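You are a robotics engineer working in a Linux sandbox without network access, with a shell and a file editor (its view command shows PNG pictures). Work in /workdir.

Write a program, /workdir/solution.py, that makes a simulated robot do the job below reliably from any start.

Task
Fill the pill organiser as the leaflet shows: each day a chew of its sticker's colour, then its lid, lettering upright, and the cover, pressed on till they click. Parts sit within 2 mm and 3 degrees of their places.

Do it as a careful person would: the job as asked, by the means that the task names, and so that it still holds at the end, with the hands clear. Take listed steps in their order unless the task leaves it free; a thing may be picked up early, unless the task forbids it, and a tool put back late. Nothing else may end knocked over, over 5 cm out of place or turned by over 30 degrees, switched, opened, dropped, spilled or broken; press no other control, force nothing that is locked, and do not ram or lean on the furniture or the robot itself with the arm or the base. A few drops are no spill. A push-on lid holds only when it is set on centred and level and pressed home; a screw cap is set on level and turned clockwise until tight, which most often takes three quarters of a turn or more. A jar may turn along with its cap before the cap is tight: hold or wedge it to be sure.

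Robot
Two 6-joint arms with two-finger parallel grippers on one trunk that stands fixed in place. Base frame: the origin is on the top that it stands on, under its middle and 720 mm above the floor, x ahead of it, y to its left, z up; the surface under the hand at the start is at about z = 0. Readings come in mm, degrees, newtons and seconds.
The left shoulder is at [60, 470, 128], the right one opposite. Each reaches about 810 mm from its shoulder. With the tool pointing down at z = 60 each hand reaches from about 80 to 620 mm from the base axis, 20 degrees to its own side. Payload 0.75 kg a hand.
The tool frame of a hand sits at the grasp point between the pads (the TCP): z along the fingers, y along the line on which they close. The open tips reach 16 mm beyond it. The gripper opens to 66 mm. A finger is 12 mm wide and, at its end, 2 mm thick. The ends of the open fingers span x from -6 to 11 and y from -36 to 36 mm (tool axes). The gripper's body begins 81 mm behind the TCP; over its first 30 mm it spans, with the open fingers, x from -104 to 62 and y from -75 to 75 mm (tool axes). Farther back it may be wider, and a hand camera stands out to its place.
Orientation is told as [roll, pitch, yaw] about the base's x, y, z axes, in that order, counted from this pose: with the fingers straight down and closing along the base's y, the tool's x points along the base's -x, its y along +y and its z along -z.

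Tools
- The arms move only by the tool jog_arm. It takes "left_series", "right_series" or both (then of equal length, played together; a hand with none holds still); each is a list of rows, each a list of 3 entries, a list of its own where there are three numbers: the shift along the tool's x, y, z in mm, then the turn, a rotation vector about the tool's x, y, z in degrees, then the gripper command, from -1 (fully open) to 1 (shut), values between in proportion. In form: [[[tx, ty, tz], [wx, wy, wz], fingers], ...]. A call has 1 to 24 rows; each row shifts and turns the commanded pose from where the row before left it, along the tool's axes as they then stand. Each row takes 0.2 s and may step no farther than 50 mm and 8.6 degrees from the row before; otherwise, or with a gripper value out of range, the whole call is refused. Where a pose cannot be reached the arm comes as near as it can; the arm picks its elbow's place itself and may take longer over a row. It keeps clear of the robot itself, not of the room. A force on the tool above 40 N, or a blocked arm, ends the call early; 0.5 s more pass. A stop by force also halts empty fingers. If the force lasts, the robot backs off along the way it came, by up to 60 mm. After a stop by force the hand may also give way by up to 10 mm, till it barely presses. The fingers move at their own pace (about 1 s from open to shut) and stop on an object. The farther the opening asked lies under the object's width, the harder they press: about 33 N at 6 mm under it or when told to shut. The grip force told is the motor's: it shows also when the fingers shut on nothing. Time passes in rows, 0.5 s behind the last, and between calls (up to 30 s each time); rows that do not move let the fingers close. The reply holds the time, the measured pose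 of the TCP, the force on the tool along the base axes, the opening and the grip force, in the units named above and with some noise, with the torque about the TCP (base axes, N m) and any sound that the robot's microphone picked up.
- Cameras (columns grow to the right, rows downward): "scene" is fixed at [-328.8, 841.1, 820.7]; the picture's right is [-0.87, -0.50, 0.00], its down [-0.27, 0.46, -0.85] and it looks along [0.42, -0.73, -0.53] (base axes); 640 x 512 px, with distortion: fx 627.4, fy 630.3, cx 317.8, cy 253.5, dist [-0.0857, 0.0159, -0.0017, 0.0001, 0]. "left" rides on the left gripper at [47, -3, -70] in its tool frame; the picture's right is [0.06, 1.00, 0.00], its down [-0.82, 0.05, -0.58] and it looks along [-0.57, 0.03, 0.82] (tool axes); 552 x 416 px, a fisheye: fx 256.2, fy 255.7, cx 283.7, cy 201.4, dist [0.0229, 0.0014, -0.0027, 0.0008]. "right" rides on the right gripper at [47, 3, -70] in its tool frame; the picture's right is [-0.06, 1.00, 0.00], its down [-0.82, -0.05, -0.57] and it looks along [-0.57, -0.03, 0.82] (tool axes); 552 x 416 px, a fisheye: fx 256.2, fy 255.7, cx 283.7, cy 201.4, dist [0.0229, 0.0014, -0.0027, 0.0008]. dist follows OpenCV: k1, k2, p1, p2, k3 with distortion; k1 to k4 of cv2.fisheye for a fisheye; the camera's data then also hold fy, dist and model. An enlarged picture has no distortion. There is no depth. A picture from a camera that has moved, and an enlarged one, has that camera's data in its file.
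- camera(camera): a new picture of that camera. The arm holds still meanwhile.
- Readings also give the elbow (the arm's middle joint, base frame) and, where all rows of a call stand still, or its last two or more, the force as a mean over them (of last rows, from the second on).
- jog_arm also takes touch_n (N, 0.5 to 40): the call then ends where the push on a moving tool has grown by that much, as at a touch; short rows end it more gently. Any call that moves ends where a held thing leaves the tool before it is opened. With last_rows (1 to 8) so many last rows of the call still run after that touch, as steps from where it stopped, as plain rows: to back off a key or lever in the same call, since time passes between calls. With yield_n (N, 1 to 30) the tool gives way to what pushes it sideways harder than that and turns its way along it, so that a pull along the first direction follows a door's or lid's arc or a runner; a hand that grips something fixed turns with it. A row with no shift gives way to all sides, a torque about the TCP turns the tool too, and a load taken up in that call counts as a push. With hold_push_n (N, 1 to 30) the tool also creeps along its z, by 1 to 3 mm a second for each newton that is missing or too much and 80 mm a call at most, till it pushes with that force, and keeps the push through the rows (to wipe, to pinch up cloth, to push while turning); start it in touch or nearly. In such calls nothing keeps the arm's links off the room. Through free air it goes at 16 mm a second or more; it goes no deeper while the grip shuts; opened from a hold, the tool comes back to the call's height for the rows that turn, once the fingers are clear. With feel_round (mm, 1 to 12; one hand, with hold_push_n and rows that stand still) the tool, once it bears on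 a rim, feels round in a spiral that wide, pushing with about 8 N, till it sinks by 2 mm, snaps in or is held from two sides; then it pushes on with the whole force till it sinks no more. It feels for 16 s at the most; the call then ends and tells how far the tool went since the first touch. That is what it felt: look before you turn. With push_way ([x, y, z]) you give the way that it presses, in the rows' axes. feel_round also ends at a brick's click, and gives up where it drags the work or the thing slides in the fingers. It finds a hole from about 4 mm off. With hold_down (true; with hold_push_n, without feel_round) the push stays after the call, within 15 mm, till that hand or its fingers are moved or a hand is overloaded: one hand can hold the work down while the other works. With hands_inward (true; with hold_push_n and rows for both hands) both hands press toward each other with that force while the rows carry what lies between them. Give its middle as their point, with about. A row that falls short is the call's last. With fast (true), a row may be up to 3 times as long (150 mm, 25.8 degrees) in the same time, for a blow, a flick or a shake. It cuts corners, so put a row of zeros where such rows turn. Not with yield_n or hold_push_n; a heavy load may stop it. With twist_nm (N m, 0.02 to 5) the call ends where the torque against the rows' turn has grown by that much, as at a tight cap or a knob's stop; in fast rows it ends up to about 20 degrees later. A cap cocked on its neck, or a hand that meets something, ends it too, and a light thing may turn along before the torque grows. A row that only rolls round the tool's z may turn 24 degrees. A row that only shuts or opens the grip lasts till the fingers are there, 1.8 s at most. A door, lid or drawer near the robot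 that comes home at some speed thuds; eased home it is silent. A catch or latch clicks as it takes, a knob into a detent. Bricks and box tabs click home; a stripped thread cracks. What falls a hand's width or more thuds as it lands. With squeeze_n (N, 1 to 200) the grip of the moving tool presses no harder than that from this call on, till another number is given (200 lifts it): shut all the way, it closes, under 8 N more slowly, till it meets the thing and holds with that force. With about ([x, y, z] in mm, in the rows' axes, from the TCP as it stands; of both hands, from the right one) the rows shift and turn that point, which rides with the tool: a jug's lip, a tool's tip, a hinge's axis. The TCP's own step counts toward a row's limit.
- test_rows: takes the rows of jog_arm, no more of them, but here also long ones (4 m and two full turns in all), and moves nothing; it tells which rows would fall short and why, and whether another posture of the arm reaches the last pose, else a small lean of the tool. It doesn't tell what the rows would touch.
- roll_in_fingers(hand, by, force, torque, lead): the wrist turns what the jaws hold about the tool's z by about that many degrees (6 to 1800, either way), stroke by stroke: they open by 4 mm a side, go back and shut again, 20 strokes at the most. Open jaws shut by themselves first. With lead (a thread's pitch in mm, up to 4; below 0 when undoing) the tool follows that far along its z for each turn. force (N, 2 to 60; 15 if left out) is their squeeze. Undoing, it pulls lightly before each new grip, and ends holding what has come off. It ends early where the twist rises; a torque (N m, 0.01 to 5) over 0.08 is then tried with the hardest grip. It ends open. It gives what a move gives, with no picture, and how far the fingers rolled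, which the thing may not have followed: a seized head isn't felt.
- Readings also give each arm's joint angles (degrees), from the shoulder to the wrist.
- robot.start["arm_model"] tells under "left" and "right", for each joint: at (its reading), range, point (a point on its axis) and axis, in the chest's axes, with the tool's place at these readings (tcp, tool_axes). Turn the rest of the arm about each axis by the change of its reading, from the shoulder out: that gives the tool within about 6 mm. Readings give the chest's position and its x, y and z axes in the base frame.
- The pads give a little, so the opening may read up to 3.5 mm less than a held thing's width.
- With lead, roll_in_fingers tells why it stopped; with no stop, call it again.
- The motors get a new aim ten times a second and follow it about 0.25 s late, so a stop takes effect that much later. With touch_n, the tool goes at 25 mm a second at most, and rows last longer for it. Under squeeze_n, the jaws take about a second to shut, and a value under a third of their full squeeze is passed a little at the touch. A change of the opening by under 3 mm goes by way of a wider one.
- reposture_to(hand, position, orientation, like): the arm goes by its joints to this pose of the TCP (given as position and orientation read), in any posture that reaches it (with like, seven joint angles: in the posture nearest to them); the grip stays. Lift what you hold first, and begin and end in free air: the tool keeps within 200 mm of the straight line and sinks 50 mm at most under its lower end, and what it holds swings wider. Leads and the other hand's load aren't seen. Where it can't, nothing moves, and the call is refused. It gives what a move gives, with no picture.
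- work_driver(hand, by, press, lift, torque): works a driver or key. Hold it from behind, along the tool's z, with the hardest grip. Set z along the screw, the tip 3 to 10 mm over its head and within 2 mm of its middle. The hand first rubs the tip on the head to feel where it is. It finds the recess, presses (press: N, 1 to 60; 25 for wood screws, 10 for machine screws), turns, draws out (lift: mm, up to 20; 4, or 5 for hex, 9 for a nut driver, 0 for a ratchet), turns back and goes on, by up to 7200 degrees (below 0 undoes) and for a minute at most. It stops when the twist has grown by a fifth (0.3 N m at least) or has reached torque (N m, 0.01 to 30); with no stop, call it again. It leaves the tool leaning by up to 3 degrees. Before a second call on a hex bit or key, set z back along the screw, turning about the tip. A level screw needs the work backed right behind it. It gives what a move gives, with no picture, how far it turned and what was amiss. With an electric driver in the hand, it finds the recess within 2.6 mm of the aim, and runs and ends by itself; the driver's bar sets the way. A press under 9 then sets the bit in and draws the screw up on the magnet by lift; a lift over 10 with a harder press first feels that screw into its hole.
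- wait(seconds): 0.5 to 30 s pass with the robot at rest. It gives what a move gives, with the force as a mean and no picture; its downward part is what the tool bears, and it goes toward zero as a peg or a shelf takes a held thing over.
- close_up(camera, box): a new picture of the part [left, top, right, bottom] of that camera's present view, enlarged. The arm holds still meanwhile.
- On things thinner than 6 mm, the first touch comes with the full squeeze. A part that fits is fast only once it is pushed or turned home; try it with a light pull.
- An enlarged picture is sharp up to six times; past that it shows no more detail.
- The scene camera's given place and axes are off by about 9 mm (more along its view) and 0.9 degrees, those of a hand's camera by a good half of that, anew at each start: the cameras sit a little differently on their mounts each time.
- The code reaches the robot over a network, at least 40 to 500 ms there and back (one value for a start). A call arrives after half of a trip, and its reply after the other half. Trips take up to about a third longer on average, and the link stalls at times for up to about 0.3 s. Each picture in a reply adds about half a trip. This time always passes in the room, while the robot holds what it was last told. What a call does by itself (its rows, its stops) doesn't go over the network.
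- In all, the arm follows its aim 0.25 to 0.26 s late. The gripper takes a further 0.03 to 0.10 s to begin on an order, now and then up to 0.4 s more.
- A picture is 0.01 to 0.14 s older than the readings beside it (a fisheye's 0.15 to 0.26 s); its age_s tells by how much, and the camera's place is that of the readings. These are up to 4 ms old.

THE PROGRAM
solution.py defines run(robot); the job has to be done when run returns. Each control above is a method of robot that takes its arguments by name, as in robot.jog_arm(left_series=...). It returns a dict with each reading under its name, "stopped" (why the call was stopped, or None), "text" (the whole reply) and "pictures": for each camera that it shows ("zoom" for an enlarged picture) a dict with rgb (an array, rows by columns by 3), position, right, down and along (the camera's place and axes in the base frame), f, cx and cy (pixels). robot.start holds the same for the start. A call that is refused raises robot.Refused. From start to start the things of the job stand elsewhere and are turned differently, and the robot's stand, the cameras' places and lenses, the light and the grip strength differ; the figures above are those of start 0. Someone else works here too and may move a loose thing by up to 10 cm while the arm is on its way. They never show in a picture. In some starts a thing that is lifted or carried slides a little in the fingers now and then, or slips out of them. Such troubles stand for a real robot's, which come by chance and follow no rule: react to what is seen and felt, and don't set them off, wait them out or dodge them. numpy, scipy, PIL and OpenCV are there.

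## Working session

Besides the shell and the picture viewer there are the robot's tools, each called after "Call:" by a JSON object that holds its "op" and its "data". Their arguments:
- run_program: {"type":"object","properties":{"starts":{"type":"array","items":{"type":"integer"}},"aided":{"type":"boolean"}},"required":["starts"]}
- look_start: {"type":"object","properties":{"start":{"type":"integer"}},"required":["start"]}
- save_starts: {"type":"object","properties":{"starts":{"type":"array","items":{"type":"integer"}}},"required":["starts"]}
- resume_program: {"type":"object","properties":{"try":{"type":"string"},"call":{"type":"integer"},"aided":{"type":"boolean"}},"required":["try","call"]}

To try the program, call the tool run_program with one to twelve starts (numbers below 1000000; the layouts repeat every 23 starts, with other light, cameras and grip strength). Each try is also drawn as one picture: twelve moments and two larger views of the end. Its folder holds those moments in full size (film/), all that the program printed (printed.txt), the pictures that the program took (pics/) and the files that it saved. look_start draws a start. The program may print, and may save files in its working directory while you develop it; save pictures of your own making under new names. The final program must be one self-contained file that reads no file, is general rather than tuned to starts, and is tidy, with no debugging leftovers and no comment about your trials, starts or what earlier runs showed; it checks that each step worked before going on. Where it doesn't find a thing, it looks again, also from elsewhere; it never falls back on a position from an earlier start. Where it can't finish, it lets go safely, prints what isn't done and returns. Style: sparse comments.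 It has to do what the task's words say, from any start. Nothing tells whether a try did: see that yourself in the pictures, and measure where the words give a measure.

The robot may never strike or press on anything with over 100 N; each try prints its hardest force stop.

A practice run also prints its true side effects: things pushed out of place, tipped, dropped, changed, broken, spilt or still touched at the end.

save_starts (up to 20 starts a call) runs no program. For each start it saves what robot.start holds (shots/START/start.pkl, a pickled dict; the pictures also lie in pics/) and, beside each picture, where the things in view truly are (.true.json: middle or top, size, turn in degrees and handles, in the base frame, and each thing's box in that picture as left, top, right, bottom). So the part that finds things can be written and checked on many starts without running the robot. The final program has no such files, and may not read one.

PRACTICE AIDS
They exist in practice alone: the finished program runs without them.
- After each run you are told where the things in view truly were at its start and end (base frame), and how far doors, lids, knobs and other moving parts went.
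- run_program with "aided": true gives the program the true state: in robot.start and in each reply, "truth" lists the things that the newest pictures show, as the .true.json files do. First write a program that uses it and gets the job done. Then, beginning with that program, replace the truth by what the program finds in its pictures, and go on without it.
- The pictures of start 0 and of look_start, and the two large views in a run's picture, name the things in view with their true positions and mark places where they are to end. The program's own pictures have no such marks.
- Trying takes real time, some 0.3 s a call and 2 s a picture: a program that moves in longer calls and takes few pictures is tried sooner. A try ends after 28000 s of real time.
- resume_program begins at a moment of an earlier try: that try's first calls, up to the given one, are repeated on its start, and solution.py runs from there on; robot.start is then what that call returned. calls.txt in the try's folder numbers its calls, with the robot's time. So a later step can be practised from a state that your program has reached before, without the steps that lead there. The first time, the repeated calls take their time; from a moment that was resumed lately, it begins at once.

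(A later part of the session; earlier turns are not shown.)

```bash
cd /workdir; cat src/35_find.py src/37_stray.py
```

```text
# ---------------------------------------------------------------- finding things

def chroma(rgb):
    """Hue as the angle and saturation as the length of a complex number."""
    r, g, b = np.moveaxis(rgb, -1, 0)
    return (r - (g + b) / 2 + 0.866j * (g - b)) / (np.max(rgb, axis=-1) + 10)


def vivid(rgb):
    """The typical colour of the more saturated half of the samples."""
    saturation = np.abs(chroma(rgb))
    return np.median(rgb[saturation >= np.median(saturation)], 0)


def dull(rgb):
    saturation = np.abs(chroma(rgb))
    return np.median(rgb[saturation <= np.median(saturation)], 0)


def hue_name(hues, rgb, within=16):
    off = {name: abs(wrap(np.angle(chroma(rgb), deg=True) - hue, 360)) for name, hue in hues.items()}
    name = min(off, key=off.get)
    return name if off[name] < within else None


def plan_grid(centre, half, pitch, z):
    """Points of a level plane; rows run along x and columns along y."""
    half = np.broadcast_to(half, 2)
    x, y = (c + np.arange(-h, h + pitch / 2, pitch) for c, h in zip(centre, half))
    return np.stack(np.broadcast_arrays(x[:, None], y[None], float(z)), -1)


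def footprint(points, place, half, margin=0.0):
    local = apply(inv(levelled(place)), points)
    return (np.abs(local[..., :2]) < np.add(half, margin)).all(-1)


def box_mean(image, weight, yaw, pitch, x, y):
    """For each place of a plan, the weighted mean over a box turned by yaw, and how much of it counted."""
    reach = int(np.hypot(np.abs(x).max(), np.abs(y).max()) / pitch + 1) * pitch
    local = apply(flat(0, 0, 0, -yaw), plan_grid((0, 0), reach, pitch, 0))
    kernel = np.prod([((high - low + pitch) / 2 - np.abs(local[..., k] - (low + high) / 2)).clip(0, pitch)
                      for k, (low, high) in enumerate((x, y))], 0).astype(np.float32)
    total, share = (cv2.filter2D(a.astype(np.float32), -1, kernel / kernel.sum(), borderType=cv2.BORDER_CONSTANT)
                    for a in (image * weight, weight))
    return total / np.maximum(share, 1e-3), share


def peaks(scores, grid, yaws, count, apart):
    found, scores = [], np.array(scores)
    for _ in range(count):
        k, i, j = np.unravel_index(scores.argmax(), scores.shape)
        found.append((scores[k, i, j], flat(*grid[i, j, :2], 0, yaws[k])))
        scores[:, np.linalg.norm(grid - grid[i, j], axis=2) < apart] = -np.inf
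    return found


def organiser_guesses(eye):
    """Places where a ladder of thin pale walls shows, both ways round."""
    grid = plan_grid(eye.place[:2, 3], 330, 2, RIM)
    rgb, seen = eye.colours(grid)
    light = np.log(rgb.min(2) + 10)
    ridge = (light - cv2.GaussianBlur(light, (0, 0), 2.5)).clip(-0.2, 0.2) * seen
    yaws, scores = np.arange(0, 180, 2) * DEG, []
    for yaw in yaws:
        x, y, _ = np.moveaxis(np.abs(apply(flat(0, 0, 0, -yaw), plan_grid((0, 0), 136, 2, 0))), -1, 0)
        walls = ((np.abs(x - 22) < 2) + 2 * (np.abs(y % PITCH - PITCH / 2) < 2)) * (x < 24) * (y < 128)
        scores.append(cv2.filter2D(ridge, -1, walls.astype(np.float32), borderType=cv2.BORDER_CONSTANT))
    return [place @ flat(0, 0, 0, half_turn) @ pose((-CELL_X, 0, 0))
            for _, place in peaks(scores, grid, yaws, 3, 20) for half_turn in (0, np.pi)]


def slide_along(eye, fit, sigma):
    """The cells look alike, so the fit is tried a cell or two further each way."""
    return max((Fit(eye, organiser_edges, fit.pose @ pose((0, k * PITCH, 0)), sigma, 8, fit.pivot) for k in range(-2, 3)),
               key=lambda other: other.score)


def first_sight(eyes):
    """A picture that shows the whole organiser, and its fit."""
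    for eye in eyes:
        fits = [Fit(eye, organiser_edges, inv(eye.place) @ guess, spread(12, 3), 8, (0, 0, 20)) for guess in organiser_guesses(eye)]
        fit = slide_along(eye, max(fits, key=lambda fit: fit.score), spread(12, 3))
        if fit.score > 330 and fit.share > 0.85:
            return eye, fit
    return None


def white_balance(eyes, organiser):
    """A camera's colour cast, from the organiser's white strip."""
    casts = []
    for eye in eyes:
        rgb, seen = eye.colours(apply(organiser, patch((-38, -21), (-125, 125), 16, 30)))
        if seen.sum() > 100:
            rgb = rgb[seen]
            casts.append(unit(np.median(rgb[rgb.min(1) >= np.percentile(rgb.min(1), 60)], 0)))
    return np.median(casts, 0) * 3 ** 0.5 if casts else np.ones(3, np.float32)


def sticker_colour(eyes, organiser, day):
    votes = dict.fromkeys(CHEW.hues, 0)
    for eye in eyes:
        rgb, seen = eye.colours(apply(organiser, sticker(day) + patch((-2.5, 2.5), (-2.5, 2.5), 0, 5)))
        if seen.all():
            votes[hue_name(CHEW.hues, vivid(rgb), 180)] += abs(chroma(vivid(rgb))) * sharpness(eye, organiser @ pose(sticker(day)))
    return max(votes, key=votes.get)


def sharpness(eye, place):
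    """How good a view the picture has of a place: 1 from 300 mm straight above."""
    ray = place[:3, 3] - eye.place[:3, 3]
    return (300 * ray[2] / (ray @ ray)) ** 2


def ground_chroma(eye):
    """The table's hue, taken from the ground below the camera."""
    rgb, seen = eye.colours(plan_grid(eye.place[:2, 3], 1.2 * eye.place[2, 3], eye.place[2, 3] / 25, 0))
    values = chroma(rgb[seen])
    near = np.abs(values[:, None] - values[None, ::5]) < 0.04
    return values[near[:, (near.sum(0) * (np.abs(values[::5]) + 0.02).clip(0, 0.12)).argmax()]].mean()


def bare(rgb, ground):
    """Whether a colour is the table's, in sun or shade."""
    tone = chroma(rgb)
    lean = np.real((tone - ground) * np.exp(-2j * np.pi / 3))
    return (lean > -0.5 * np.real(ground * np.exp(-2j * np.pi / 3))) & (np.abs(tone - ground) < 0.17)


class Part:
    def __init__(self, kind, name, place, weight=1.0):
        self.kind, self.name, self.place, self.weight = kind, name, place, weight
        self.hold = self.grip = self.lettering = None

    def __str__(self):
        return f"{self.name} {self.kind.name}"

    def colours(self, eye, place):
        """The colours on the part's top and round it, if it is at that place."""
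        (x, y), top = self.kind.half, self.kind.top
        inside, seen = eye.colours(apply(place, patch((-0.8 * x, 0.8 * x), (-0.75 * y, 0.75 * y), top, 15)))
        outside, around = eye.colours(apply(place, frame(-x - 12, x + 12, -y - 12, y + 12, top / 2, 2)[:, :3]))
        if seen.sum() < 20 or around.sum() < 8:
            raise Trouble(f"the {self} is out of view")
        return inside[seen], outside[around]


def paleness(rgb):
    return rgb.min(-1) / (rgb.max(-1) + 10)


def bar_side(eye, place):
    """The lid's pose with its white bar on the right side."""
    ends = []
    for side in (1, -1):
        strips = apply(place, [patch((-6 * side, 6 * side), ((y - 0.7) * side, (y + 0.7) * side), LID_TOP, 4)
                               for y in np.arange(-22, -16, 0.75)])
        pale = paleness(eye.colours(strips)[0]).mean(1)
        ends.append(pale[1:-1].max() - pale[-1])
    return place @ flat(0, 0, 0, np.pi * (ends[1] > ends[0]))


def spot_parts(eye):
    """The chews and lids that a wide picture shows standing on the table."""
    height = eye.place[2, 3]
    pitch = np.clip(height / 220, 0.7, 1.5)
    grid = plan_grid(eye.place[:2, 3], 1.6 * height, pitch, 12)
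    rgb, seen = eye.colours(grid)
    ground = ground_chroma(eye)
    strength, table = np.abs(chroma(rgb) - ground), bare(rgb, ground)
    labels, _ = ndimage.label(ndimage.binary_opening(ndimage.binary_fill_holes(seen & (strength > 0.19))))
    found = []
    for number, box in enumerate(ndimage.find_objects(labels), 1):
        box = tuple(slice(max(s.start - int(9 / pitch), 0), s.stop + int(9 / pitch)) for s in box)
        blob = labels[box] == number
        if not 120 < blob.sum() * pitch ** 2 < 3500 or not seen[box][ndimage.binary_dilation(blob)].all():
            continue
        away = ndimage.distance_transform_edt(~blob) * pitch
        ring = (away > 3) & (away < 9) & seen[box]
        core = blob & (strength[box] > 0.5 * np.percentile(strength[box][blob], 80))
        points = grid[box][core][:, :2].astype(np.float32)
        (x, y), size, angle = cv2.minAreaRect(points)
        slant = np.hypot(*((x, y) - eye.place[:2, 3])) / height
        for kind in (CHEW, LID):
            excess = np.sort(size) - 2 * kind.half
            name = hue_name(kind.hues, vivid(rgb[box][core]))
            solid = cv2.contourArea(cv2.convexHull(points)) > 0.7 * np.prod(size) < 2.3 * blob.sum() * pitch ** 2
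            if name and solid and ((excess > -6) & (excess < 5 + 11 * slant)).all() and table[box][ring].mean() > 0.35:
                place = flat(x, y, 0, (angle + 90 * (size[0] > size[1])) * DEG)
                place[:2, 3] += (place[:2, 3] - eye.place[:2, 3]) / height * (3 if kind is CHEW else 1)
                if kind is LID:
                    place = bar_side(eye, place)
                found.append(Part(kind, name, place, table[box][ring].mean() * sharpness(eye, place)))
    return found


def spot_cover(eyes, organiser):
    """The place where the table looks hazy over the cover's size, if there is one. Its ends are alike."""
    grid = plan_grid((300, 0), (400, 700), 4, COVER_TOP - 3)
    total, weight = np.zeros(grid.shape[:2]), np.zeros(grid.shape[:2])
    for eye in eyes:
        rgb, seen = eye.colours(grid)
        tone = chroma(rgb) - ground_chroma(eye)
        near = seen * (np.abs(tone) < 0.2) * (eye.place[2, 3] / np.linalg.norm(grid - eye.place[:3, 3], axis=2)) ** 4
        total += near * np.real(tone * np.exp(-1j * 265 * DEG)).clip(-0.1, 0.1)
        weight += near
    counted = (weight > 0.1) & ~footprint(grid, organiser, (47, 139), 8)
    haze, yaws, scores = total / (weight + 1e-6), heading(organiser) + np.arange(-90, 90, 3) * DEG, []
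    for yaw in yaws:
        steps = []
        for side in (1, -1):
            for inner, outer in [((sorted((6 * side, 24 * side)), y), (sorted((34 * side, 46 * side)), y))
                                 for y in ((-125, 0), (0, 125))] + [
                                (((-22, 22), sorted((100 * side, 126 * side))), ((-22, 22), sorted((139 * side, 160 * side))))]:
                (within, a), (beyond, b) = (box_mean(haze, counted, yaw, 4, *box) for box in (inner, outer))
                steps.append((within - beyond) * (3 * np.minimum(a, b)).clip(0, 1))
        scores.append(np.mean(steps, 0) + 2 * np.min(steps, 0))
    return [Part(COVER, "clear", place @ flat(0, 0, 0, -np.pi / 2), 5 * score)
            for score, place in peaks(scores, grid, yaws, 1, 60) if score > 0.03]


def ends_matched(fit):
    """How many of the cover's ends lie where the fit has them. Its long sides would match anywhere along."""
    if fit.share < 0.55:
        return 0
    ends = [fit.agree[side * fit.edges[:, 0] > COVER.half[0] - 1] for side in (1, -1)]
    return sum(end.sum() > 0.4 * max(len(end), 20) for end in ends)



# ---------------------------------------------------------------- fallen parts

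WAYS = np.c_[np.cos(np.arange(24) * np.pi / 12), np.sin(np.arange(24) * np.pi / 12)]
ROUNDING = 1.6


def patches(eye, part, rgb, points, twins):
    """Labels the patches of the part's colour, leaving out what is seen of known things of like colour."""
    tone = chroma(rgb) * np.exp(-1j * DEG * part.kind.hues[part.name])
    mask = (np.abs(np.angle(tone, deg=True)) < (18 if part.kind is CHEW else 13)) & (np.abs(tone) > 0.23)
    mask[mask] = ~hidden(points[mask], eye.place[:3, 3], twins)
    mask = ndimage.binary_opening(mask, iterations=2)
    return ndimage.label(ndimage.binary_dilation(mask, iterations=3))[0] * mask


def stray_spots(eye, part, twins, organiser):
    """Where a wide picture shows the part's colour on the table or the organiser, the nearest first."""
    grid = plan_grid(eye.place[:2, 3], 1.3 * eye.place[2, 3], 1, 0)
    rgb, seen = eye.colours(grid)
    labels, spots = patches(eye, part, rgb * seen[..., None], grid, twins), []
    ground = bare(rgb, ground_chroma(eye)) | footprint(grid, organiser, (75, 165))
    for number in range(1, labels.max() + 1):
        blob = labels == number
        if not 0.2 < blob.sum() / np.prod(2 * part.kind.half) < 4.5:
            continue
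        if ground[ndimage.binary_dilation(blob, iterations=9) & ~blob].mean() > 0.3:
            spot = grid[blob].mean(0)
            spots.append(spot + (eye.place[:3, 3] - spot) * 12 / eye.place[2, 3])
    return sorted(spots, key=lambda spot: np.linalg.norm(spot - part.place[:3, 3]))


class Silhouette:
    """How far the part's colour reaches each way in an enlarged picture."""

    def __init__(self, eye, part, twins):
        self.eye, self.twins = eye, twins
        pixels = np.moveaxis(np.indices(eye.size[::-1])[::-1], 0, -1)
        rays = np.dstack([(pixels - eye.centre) / eye.focal, np.ones(pixels.shape[:2])])
        labels = patches(eye, part, eye.rgb, apply(eye.place, 400 * rays), twins)
        rays = rays[labels == np.bincount(labels[labels > 0], minlength=2)[1:].argmax() + 1]
        self.found = len(rays) > 500
        if self.found:
            self.aim, reach = unit(eye.place[:3, :3] @ rays.mean(0)), rays[:, :2] @ WAYS.T
            self.reach, self.beyond = reach.max(0), rays[reach.argmax(0)] + np.c_[WAYS, np.zeros(len(WAYS))] / 100
            self.whole = np.ones(len(WAYS), bool)

    def allow_for(self, solids, middle):
        """Notes the ways in which something may hide the rest of the part."""
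        eye = self.eye
        X, origin = self.beyond * apply(inv(eye.place), middle)[2], eye.place[:3, 3]
        self.whole = eye.shows(X) & ~(hidden(X, np.zeros(3), eye.blockers) | hidden(apply(eye.place, X), origin, solids)
                                      | hidden(apply(eye.place, 2 * X), origin, self.twins))

    def misses(self, points, upper, shift, fringe):
        """The colour covers the upper face but for a fringe, and as much of the sides as is well lit."""
        X = apply(inv(self.eye.place), points)
        beyond = ((X[..., :2] / X[..., 2:]) @ WAYS.T - self.reach) * X[..., 2:] + ROUNDING + (shift @ WAYS.T)[:, None]
        whole, face = beyond.max(1), np.where(upper[..., None], beyond, -np.inf).max(1) - fringe
        return whole.clip(None, 0) + np.where(self.whole, 1, 0.15) * face.clip(0) + 0.03 * whole


def match_silhouettes(kind, views, solids, axes, middle, stiffness):
    """From each first guess, moves the part's shape into the silhouettes. Gives the best pose and its misfit."""
    plumb = np.r_[middle[:2], 0] + np.arange(max(middle[2] - 3, 1))[:, None] * (0, 0, 1)
    support = plumb[clearance(plumb, solids) <= 0, 2].max()
    shape, middles = vertices(kind.solid, ROUNDING) - kind.middle, np.tile(middle, (len(axes), 1))
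    slack = np.zeros((len(axes), 2 * len(views) + 1))
    for view in views:
        view.allow_for(solids, middle)

    def misses(axes, middles, slack):
        points = shape @ axes.transpose(0, 2, 1) + middles[:, None]
        lowest = np.sort(points[..., 2], 1)[:, :4] - ROUNDING
        return np.hstack([view.misses(points, upper, slack[:, 2 * k:2 * k + 2], 0.4 * slack[:, -1:]) for k, view in enumerate(views)]
                         + [0.7 * slack, 0.5 * (lowest - support), 3 * (lowest + 1.5).clip(None, 0)])

    damping = np.diag(np.r_[stiffness, np.ones(slack.shape[1])])
    for width in np.geomspace(4, 0.7, 16):
        up = axes[:, 2] * (np.abs(axes[:, 2]) == np.abs(axes[:, 2]).max(1, keepdims=True))
        upper = (up @ shape.T > 0) & (np.arange(len(shape)) < 8)
        miss = misses(axes, middles, slack)
        slope = 1e3 * np.stack([misses(axes @ turn(d[3:6]), middles + d[:3], slack + d[6:]) - miss
                                for d in 1e-3 * np.eye(len(damping))], 1)
        weighted = slope / (1 + (miss[:, None] / width) ** 2)
        v = np.linalg.solve(weighted @ slope.transpose(0, 2, 1) + damping, -weighted @ miss[..., None])[..., 0]
        axes, middles, slack = axes @ Rotation.from_rotvec(v[:, 3:6]).as_matrix(), middles + v[:, :3], slack + v[:, 6:]
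    misfit = np.log1p(misses(axes, middles, slack) ** 2).sum(1) / len(views) / len(WAYS)
    best = misfit.argmin()
    return pose(middles[best], axes[best]) @ pose(-kind.middle), misfit[best]


def printed(kind, place, eyes):
    """Above zero if the part's top, at this pose, shows print; below zero if it shows blank."""
    face, verdicts = apply(place, plan_grid((0, 0), np.round(kind.half - 2.6), 0.5, kind.top)), []
    for eye in eyes:
        rgb, seen = eye.colours(face)
        if (squareness := unit(eye.place[:3, 3] - place[:3, 3]) @ place[:3, 2]) > 0.15 and seen.mean() > 0.7:
            pale = paleness(rgb)
            marks = np.abs(pale - cv2.GaussianBlur(pale, (0, 0), 3))[seen]
            verdicts.append(squareness * np.clip(np.percentile(marks, 97) - 0.1, -0.1, 0.1))
    return sum(verdicts)


def lying_pose(part, eyes, twins, solids):
    """The pose of a part that lies anyhow, from enlarged pictures; None if they do not show it."""
    kind, views = part.kind, [view for eye in eyes if (view := Silhouette(eye, part, twins)).found]
    if len(views) < 2:
        return None
    across = np.array([np.eye(3) - np.outer(view.aim, view.aim) for view in views])
    middle = np.linalg.solve(across.sum(0), sum(a @ view.eye.place[:3, 3] for a, view in zip(across, views)))
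    place, misfit = match_silhouettes(kind, views, solids, Rotation.random(200, 0).as_matrix(), middle, np.repeat((1, 60), 3))
    if misfit > 0.6:
        return None
    over = place @ pose(kind.middle, turn((np.pi, 0, 0))) @ pose(-kind.middle)
    return max((place, over), key=lambda place: printed(kind, place, eyes) + 0.005 * place[:3, 2] @ part.place[:3, 2])
```

```bash
cd /workdir; cat src/40_arm.py src/50_world.py src/55_table.py
```

```text
# ---------------------------------------------------------------- arms

JOINTS = [0, 1, 3, 4, 5, 6]
FRICTION = np.array([0.15, 0.65, 0.3, 0.17, 0.18, 0.22]) * DEG
JUDDER = np.array([0.04, 0.1, 0.12, 0.08, 0.1, 0.12]) * DEG
# What is learnt of an arm: joint offsets, sag of four joints, errors of the camera's mount and of the foot.
ARM_DOUBT = np.r_[np.array([1.2, 1.2, 1.5, 2, 2, 2]) * DEG, [0.002, 0.003, 0.01, 0.01],
                  spread(0.2, 0.4), spread(1.5, 0.15)]


class Arm:
    def __init__(self, robot, side):
        self.robot, self.side = robot, side
        start = robot.start
        model, chest = start["arm_model"][side], pose(start["chest position"], square_up(start["chest axes"]))
        self.zero = np.radians(model["at"])[JOINTS]
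        self.limits = np.radians(model["range"])[JOINTS]
        self.points = apply(chest, model["point"])[JOINTS]
        self.axes = unit(np.array(model["axis"])[JOINTS] @ chest[:3, :3].T)
        self.tool = chest @ pose(model["tcp"], square_up(model["tool_axes"]))
        self.shoulder = self.points[1]
        self.errors = np.zeros(len(ARM_DOUBT))
        self.lag, self.friction = np.zeros(6), FRICTION
        self.opening, self.white, self.clicks = 66.0, np.ones(3, np.float32), 0
        self.read(start)
        self.lens = Eye(start["pictures"][side])
        self.mount = self.told_mount = inv(self.chain(self.q)[0]) @ self.lens.place
        self.fingers_seen = 0.0

    def find_fingers(self, wide):
        """Corrects the camera's mount by where it sees the fingers, if they stand out better than before."""
        def fit(eye, guess, sigma, reach):
            return Fit(eye, lambda _: finger_edges(self.gap), guess, spread(sigma, 0.2), reach, TIP, blockers=eye.blockers[:0])

        guesses = [inv(self.told_mount) @ pose((0, 0, z)) for z in range(-21, 22, 3)]
        rough = max((fit(wide, guess, 4, 14) for guess in guesses), key=lambda fit: fit.share)
        fine = fit(self.look(apply(self.hand, [(4, -45, 16), (4, 45, 16), (4, 0, -10)])), rough.pose, 2, 2)
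        if fine.share > self.fingers_seen:
            self.mount, self.fingers_seen = inv(fine.pose), fine.share

    def chain(self, q):
        """The tool's pose for these joint angles, and each joint's axis and place."""
        R, t, axes, points = np.eye(3), np.zeros(3), [], []
        for axis, point, angle in zip(self.axes, self.points, q - self.zero):
            axes.append(R @ axis)
            points.append(R @ point + t)
            r = turn(axis * angle)
            t, R = t + R @ (point - r @ point), R @ r
        return pose(t, R) @ self.tool, np.array(axes), np.array(points)

    def true(self, q, errors=None):
        """Where the hand really is when the joints read q."""
        errors = self.errors if errors is None else errors
        T, axes, points = self.chain(q)
        weights = [(2, 6, points[1:3].mean(0)), (3, 8, points[2:5:2].mean(0)), (5, 10, (points[4] + T[:3, 3]) / 2)]
        load = np.zeros(6)
        for joints, newtons, at in weights:
            arm = at - points[:joints]
            load[:joints] += newtons / 1000 * (arm[:, 0] * axes[:joints, 1] - arm[:, 1] * axes[:joints, 0])
        return step(errors[16:]) @ self.chain(q + errors[:6] + np.r_[0, errors[6:10], 0] * load)[0]

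    def jacobian(self, q, point):
        _, axes, points = self.chain(q)
        return np.vstack([np.cross(axes, point - points).T, axes.T])

    def solve(self, target, q, model=None):
        """Joint readings near q that put the hand at the target, or None."""
        q = np.array(q)
        for _ in range(25):
            T = (model or self.true)(q)
            miss = np.r_[target[:3, 3] - T[:3, 3], unstep(target @ inv(T))[3:]]
            if np.abs(miss * [1, 1, 1, 200, 200, 200]).max() < 0.02:
                return q
            change = np.linalg.solve(self.jacobian(q, T[:3, 3]) + 1e-9 * np.eye(6), miss)
            q += change * min(1, 0.35 / np.abs(change).max())
            q[2] = max(q[2], 0.01)
        return None

    def posture(self, target, elbow=12 * DEG):
        """The elbow-up posture for a pose, or None where it is out of reach."""
        wrist = apply(target, (0, 0, -200)) - self.shoulder
        if np.linalg.norm(wrist) > 625:
            return None
        bend = 2 * np.arccos(min(np.linalg.norm(wrist) / 606, 0.97))
        rise = np.arctan2(wrist[2], np.hypot(*wrist[:2]))
        swing = np.arctan2(wrist[1], wrist[0]) * np.sign(self.axes[0, 2])
        q = np.array([swing, 79 * DEG - rise - bend / 2, bend, 0, np.pi / 2 + rise - bend / 2, 0])
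        rest = inv(self.chain(q)[0]) @ target
        q[5] = heading(rest) * np.sign(self.axes[5] @ self.tool[:3, 2])
        q = self.solve(target, q)
        if q is None:
            return None
        q[5] = wrap(q[5])
        inside = (q > self.limits[:, 0] + 4 * DEG).all() and (q < self.limits[:, 1] - 4 * DEG).all()
        return q if inside and q[2] > elbow and abs(q[3]) < 80 * DEG else None

    def read(self, reply):
        name = self.side + "_"
        told = pose(reply[name + "position"],
                    Rotation.from_euler("xyz", reply[name + "orientation"], degrees=True).as_matrix() @ DOWN)
        self.q = self.refined(told, np.radians(reply[name + "joint angles"])[JOINTS])
        self.gap, self.heard = reply[name + "finger_gap"], str(reply.get("heard"))
        self.clicks += self.heard.count("snap") - self.heard.count("pop")

    def refined(self, told, q):
        """Joint angles made finer by the told pose, which has more digits."""
        T = self.chain(q)[0]
        weight = 1 / spread(0.07, 0.04)
        J = self.jacobian(q, T[:3, 3]) * weight[:, None]
        miss = np.r_[told[:3, 3] - T[:3, 3], unstep(told @ inv(T))[3:]] * weight
        return q + np.linalg.solve(J.T @ J + np.eye(6) / (0.3 * DEG) ** 2, J.T @ miss)

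    @property
    def hand(self):
        return self.true(self.q)

    def camera(self, q=None, errors=None):
        errors = self.errors if errors is None else errors
        slant = pose(TIP) @ step(errors[10:16]) @ pose(-TIP)
        return self.true(self.q if q is None else q, errors) @ slant @ self.mount

    def rows(self, commands):
        poses = [self.chain(q)[0] for q in [self.q + self.lag] + commands]
        steps = [unstep(inv(a) @ b) for a, b in zip(poses, poses[1:])]
        return [[v[:3].tolist(), np.degrees(v[3:]).tolist(), 1 - self.opening / 33] for v in steps]

    def jog(self, rows, **options):
        try:
            reply = self.robot.jog_arm(**{self.side + "_series": rows}, **options)
        except self.robot.Refused as refusal:
            raise Trouble(f"a move of the {self.side} arm was refused: {refusal}") from refusal
        self.read(reply)
        if reply["stopped"]:
            self.lag = np.zeros(6)
            raise Stop(f"the {self.side} arm was stopped: {reply['stopped']}")

    def follow(self, path):
        """Plays joint angles; each joint is led by its friction in the way it goes."""
        for first in range(0, len(path), 24):
            start, last, lead, commands = self.q, self.q, self.lag, []
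            for q in path[first:first + 24]:
                going = np.abs(q - last) > 0.015 * DEG
                lead, last = np.where(going, np.sign(q - last) * self.friction, lead), np.where(going, q, last)
                commands.append(last + lead)
            self.jog(self.rows(commands))
            self.note_lag(start, lead, commands[-1], 1.0)

    def nudge(self, q):
        """A small move. Half of the lead is taken back at its end, so that no joint creeps on later."""
        start, going = self.q, np.abs(q - self.q) > 0.015 * DEG
        q, lead = np.where(going, q, start), np.where(going, np.sign(q - start) * self.friction, self.lag)
        self.jog(self.rows([q + lead] * 3 + [q + lead / 2] * 2))
        short = np.clip((q - self.q) * np.sign(lead), -0.3 * DEG, 0.3 * DEG)
        self.friction = np.clip(self.friction + 0.15 * short * going, 0.4 * FRICTION, 1.6 * FRICTION)
        self.note_lag(start, lead, q + lead / 2, 0.5)

    def note_lag(self, start, lead, command, share):
        slid = (self.q - start) * np.sign(lead) > 0.1 * DEG
        self.lag = np.where(slid, share * np.sign(lead) * self.friction, np.clip(command - self.q, -self.friction, self.friction))

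    def straight(self, q, target, stride):
        start = self.true(q)
        swing = unstep(inv(start) @ target)[3:]
        count = int(max(np.linalg.norm(target[:3, 3] - start[:3, 3]) / stride, np.linalg.norm(swing) / (6 * DEG))) + 1
        path = []
        for share in np.arange(1, count + 1) / count:
            q = self.solve(pose(start[:3, 3] + share * (target[:3, 3] - start[:3, 3]),
                                start[:3, :3] @ turn(swing * share)), q)
            if q is None:
                raise Trouble(f"the {self.side} arm does not reach")
            path.append(q)
        return path

    def sweep(self, q, goal):
        """A way by the joints, in strides that the rows allow."""
        poses = [self.chain(q + (goal - q) * s)[0] for s in np.linspace(0, 1, 9)]
        steps = np.array([unstep(inv(a) @ b) for a, b in zip(poses, poses[1:])])
        count = int(8 * max(np.linalg.norm(steps[:, :3], axis=1).max() / 36,
                            np.linalg.norm(steps[:, 3:], axis=1).max() / (7.2 * DEG))) + 1
        return [q + (goal - q) * k / count for k in range(1, count + 1)]

    def run(self, path):
        """Follows a path and slows down at its end."""
        if path:
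            before = path[-2] if len(path) > 1 else self.q
            self.follow(path[:-1] + [before + (path[-1] - before) * share for share in (0.6, 0.87, 0.97, 1)])

    def move(self, target, stride=20):
        self.run(self.straight(self.q, target, stride))

    def route(self, target, height):
        """The way up to the tips' travelling height and across, and the way down to the target."""
        goal = self.posture(target, 4 * DEG)
        if goal is None:
            raise Trouble(f"the {self.side} arm does not reach")
        up, down = self.ascent(self.q, height), self.ascent(goal, height)
        out, back = ([path[-1]] + (self.aside(path[-1]) if np.abs(up[-1] - down[-1]).max() > 25 * DEG else [])
                     for path in (up, down))
        across = [self.ascent(q, height)[-1] for q in self.sweep(out[-1], back[-1])]
        return up[1:] + out[1:] + across + back[-2::-1], down[-2::-1]

    def ascent(self, q, height, stride=24):
        """Rises; at full stretch the hand also draws in toward the shoulder."""
        path = [q]
        while (lack := height - apply(T := self.true(path[-1]), TIP)[2]) > 1:
            inward = unit(np.r_[(self.shoulder - T[:3, 3])[:2], 0])
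            for pull in (0, 0.25, 0.5, 0.85):
                q = self.solve(pose(inward * pull * stride + (0, 0, min(lack, stride))) @ T, path[-1])
                if q is not None and q[2] > min(14 * DEG, path[-1][2] - stride * DEG / 24) and abs(q[2] - path[-1][2]) < 15 * DEG:
                    break
            else:
                break
            path.append(q)
        return path

    def aside(self, q):
        """Out from the shoulder or the trunk, to where the hand has room to turn."""
        hand = self.true(q)
        for centre, room in ((self.shoulder, 240), (np.zeros(3), 190)):
            away = (hand[:3, 3] - centre) * (1, 1, 0)
            if (lack := room - np.linalg.norm(away)) > 5:
                return self.straight(q, pose(lack * unit(away)) @ hand, 24)
        return []

    def travel(self, target, height, descend=True):
        across, down = self.route(target, height)
        self.run(across + down * descend)

    def lift(self, height):
        """Goes up, slowly at first."""
        slow = self.ascent(self.q, min(height, apply(self.hand, TIP)[2] + 14), 3)
        self.run(slow[1:] + self.ascent(slow[-1], height)[1:])

    def can_travel(self, target, height):
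        """Whether the robot keeps clear of itself on the way there."""
        try:
            path = sum(self.route(target, height), [])
        except Trouble:
            return False
        rows = self.rows(path[::-(len(path) // 24 + 1)][::-1])
        return "short" not in self.robot.test_rows(**{self.side + "_series": rows})["text"]

    def settle(self, target, point=TIP, within=0.7, slack=(0.8, 15, 25), tries=10):
        """Nudges the fewest joints that bring the point of the hand to its place in the target pose.

        slack weighs an error in height, a radian of tilt and a radian of yaw against a mm sideways.
        """
        weight = np.r_[1, 1, slack[0], slack[1], slack[1], slack[2]]
        for k in range(tries + 1):
            hand = self.hand
            at = apply(hand, point)
            miss = np.r_[apply(target, point) - at, unstep(target @ inv(hand))[3:]] * weight
            there = np.linalg.norm(miss) < within
            if (there and k) or k == tries:
                return np.linalg.norm(miss)
            J, choices = self.jacobian(self.q, at) * weight[:, None], []
            for used in list(itertools.product((0, 1), repeat=6))[1:]:
                part = J * used
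                change = np.linalg.solve(part.T @ part + 3 ** 2 * np.eye(6), part.T @ miss)
                judder = JUDDER * np.where(change * self.lag > 0, 0.7, 1.2) * np.linalg.norm(part, axis=0)
                choices.append((np.sum((miss - J @ change) ** 2) + np.sum(judder ** 2), change))
            change = min(choices, key=lambda choice: choice[0])[1]
            reach = np.abs(J @ change / weight * [1, 1, 1, 250, 250, 250]).max()
            self.nudge(self.q + change * (0 if there else min(0.9, 15 / reach)))

    def fingers(self, opening, squeeze=None):
        self.opening = float(np.clip(opening, 0, 66))
        self.jog(self.rows([self.q + self.lag] * 2), **({"squeeze_n": squeeze} if squeeze else {}))

    def press(self, force, **options):
        """Pushes straight down."""
        with contextlib.suppress(Stop):
            self.jog(self.rows([self.q + self.lag] * 3), hold_push_n=force, push_way=(-self.hand[2, :3]).tolist(), **options)
        self.lag = np.zeros(6)

    def look(self, points=None):
        """A picture from the hand's camera, enlarged to the given points if there are any."""
        if points is None:
            eye = Eye(self.robot.camera(camera=self.side)["pictures"][self.side])
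        else:
            at = self.lens.project(apply(inv(self.camera()), points))
            low, high = np.maximum(at.min(0), (60, 0)), np.minimum(at.max(0), self.lens.size - (60, 0))
            half = np.clip((high - low).max() / 2, 45, 150)
            middle = np.clip((low + high) / 2, half, self.lens.size - half)
            box = [int(v) for v in np.r_[middle - half, middle + half]]
            eye = Eye(self.robot.close_up(camera=self.side, box=box)["pictures"]["zoom"])
        eye.rgb /= self.white
        eye.arm, eye.q, eye.place = self, self.q, self.camera()
        eye.blockers = carried(inv(eye.place) @ self.hand, finger_solids(self.gap), 0.7)
        return eye


# ---------------------------------------------------------------- self-calibration

class Reckoning:
    """Learns both arms' errors and the organiser's place from things seen standing on the table."""

    def __init__(self, arms, organiser):
        self.arms, self.sightings = arms, []
        self.first = np.r_[np.zeros(2 * len(ARM_DOUBT)), organiser[:2, 3], heading(organiser)]
        self.prior = np.diag(1 / np.r_[ARM_DOUBT, ARM_DOUBT, 40, 40, 10 * DEG] ** 2)
        self.state, self.info, self.pull = self.first, self.prior, np.zeros(len(self.first))
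        self.solve()

    def own(self, arm):
        return self.arms.index(arm) * len(ARM_DOUBT) + np.arange(len(ARM_DOUBT))

    def solve(self):
        self.cov = np.linalg.inv(self.info)
        self.state = self.first + self.cov @ self.pull
        self.organiser = flat(*self.state[-3:-1], 0, self.state[-1])
        for arm in self.arms:
            arm.errors = self.state[self.own(arm)]

    def linear(self, arm, q, seen, pivot, loose):
        """How far the sighting is off its place, and how that changes with the state."""
        def miss(state):
            found = arm.camera(q, state[self.own(arm)]) @ seen
            place = flat(*found[:2, 3], 0, heading(found)) if loose else flat(*state[-3:-1], 0, state[-1])
            return unstep(pose(-pivot) @ inv(place) @ found @ pose(pivot))
        now, slope = miss(self.state), np.zeros((6, len(self.state)))
        for k in [*self.own(arm), -3, -2, -1]:
            slope[:, k] = (miss(self.state + 1e-5 * np.eye(len(self.state))[k]) - now) / 1e-5
        return now, slope

    def learn(self, arm, q, fit, loose=False):
        noise = 2.5 * np.linalg.inv(fit.info + np.diag(1 / spread(50, 50) ** 2)) + np.diag(spread(0.6, 0.18) ** 2)
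        sighting = (arm, q, fit.pose, fit.pivot, loose), noise
        if self.add(*sighting, gate=5):
            self.sightings.append(sighting)
            self.solve()
            return True
        return False

    def add(self, sighting, noise, gate=np.inf):
        rows = slice(2, 5) if sighting[-1] else slice(0, 6)
        miss, slope = (a[rows] for a in self.linear(*sighting))
        noise = noise[rows, rows]
        if miss @ np.linalg.solve(noise + slope @ self.cov @ slope.T, miss) > gate ** 2 * len(miss):
            return False
        weighted = np.linalg.solve(noise, slope).T
        self.info = self.info + weighted @ slope
        self.pull = self.pull + weighted @ (slope @ (self.state - self.first) - miss)
        return True

    def rework(self):
        self.info, self.pull = self.prior, 0 * self.pull
        for sighting in self.sightings:
            self.add(*sighting)
        self.solve()

    def doubt(self, arm, q, place, pivot, loose=False):
        """The spread to expect of a thing's pose in the camera."""
        _, slope = self.linear(arm, q, inv(arm.camera(q)) @ place, np.array(pivot, float), loose)
        return np.sqrt(np.diag(slope @ self.cov @ slope.T) + spread(1.0, 0.3) ** 2)


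# ---------------------------------------------------------------- the table

class Table:
    """The loose and the seated parts, and the room that pictures have shown to be empty."""

    def __init__(self, reckoning):
        self.reckoning, self.parts, self.seated, self.views = reckoning, [], [], []
        self.colours = []

    def solids(self, without=None, organiser=ORGANISER):
        return np.vstack([carried(self.reckoning.organiser, organiser)]
                         + [carried(part.place, part.kind.solid) for part in self.parts + self.seated if part is not without])

    def twins(self, part):
        """The known parts and stickers whose colour could be taken for this part's."""
        known = [(other.kind.hues.get(other.name, np.nan), carried(other.place, other.kind.solid, 3))
                 for other in self.parts + self.seated]
        known += [(CHEW.hues[name], carried(self.reckoning.organiser @ pose(sticker(day)), block(-7, 7, -7, 7, -1, 1)))
                  for day, name in enumerate(self.colours)]
        return np.vstack([WALLS[:0]] + [solid for hue, solid in known if abs(wrap(hue - part.kind.hues[part.name], 360)) < 28])

    def note(self, eye):
        ground = ground_chroma(eye)
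        self.views.append((eye, ground))
        for part in [part for part in self.parts if part.kind is not COVER]:
            rgb, seen = eye.colours(apply(part.place, patch((-12, 12), (-12, 12), 10)))
            if seen.all() and bare(rgb, ground).mean() > 0.9 and sharpness(eye, part.place) > 0.3 * part.weight:
                self.parts.remove(part)
        built = carried(self.reckoning.organiser, np.vstack([ORGANISER[:1], block(-16, 40, -132, 132, 0, 48)]))
        for spot in spot_parts(eye):
            if not hidden(apply(spot.place, [spot.kind.pivot]), eye.place[:3, 3], built)[0]:
                self.merge(spot)

    def merge(self, spot):
        for part in self.parts:
            if np.linalg.norm((part.place - spot.place)[:2, 3]) < (200 if spot.kind is part.kind is COVER else 19):
                if spot.weight > 0.7 * part.weight:
                    part.kind, part.name, part.weight = spot.kind, spot.name, spot.weight
                    part.place = min(spot.kind.alike(spot.place), key=lambda place: apart(place, part.place)[1])
                return
        self.parts.append(spot)

    def forget(self, part):
        self.parts = [other for other in self.parts if other is not part]

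    def candidates(self, kind, name):
        found = [part for part in self.parts if part.kind is kind and part.name == name]
        best = max([part.weight for part in found], default=0)
        return [part for part in found if part.weight >= min(0.3, best)]

    def risk(self, points, without, organiser=ORGANISER):
        """For each set of points, how near it comes to things and how much of it is in unseen room."""
        gaps = clearance(points, self.solids(without, organiser)).min(1)
        empty = np.zeros(points.shape[:2], bool)
        for eye, ground in self.views:
            rgb, seen = eye.colours(points)
            empty |= seen & bare(rgb, ground)
        return (6 - gaps).clip(0) ** 2 / 5 + 50 * (gaps < -1) + 15 * (1 - empty.mean(1))

    def free_spots(self, part):
        """Clear places that both arms reach, the roomiest first."""
        spots = plan_grid((220, 0), (140, 160), 20, 0).reshape(-1, 3)
        cost = sum(self.risk(spots[:, None] + patch((-size, size), (-size, size), 6, 7), part)
                   for size in part.kind.half.max() + np.array([12, 24, 40]))
        cost += np.linalg.norm(spots - (180, -20, 0), axis=1) / 80
        return spots[np.argsort(cost)[:6]]
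```

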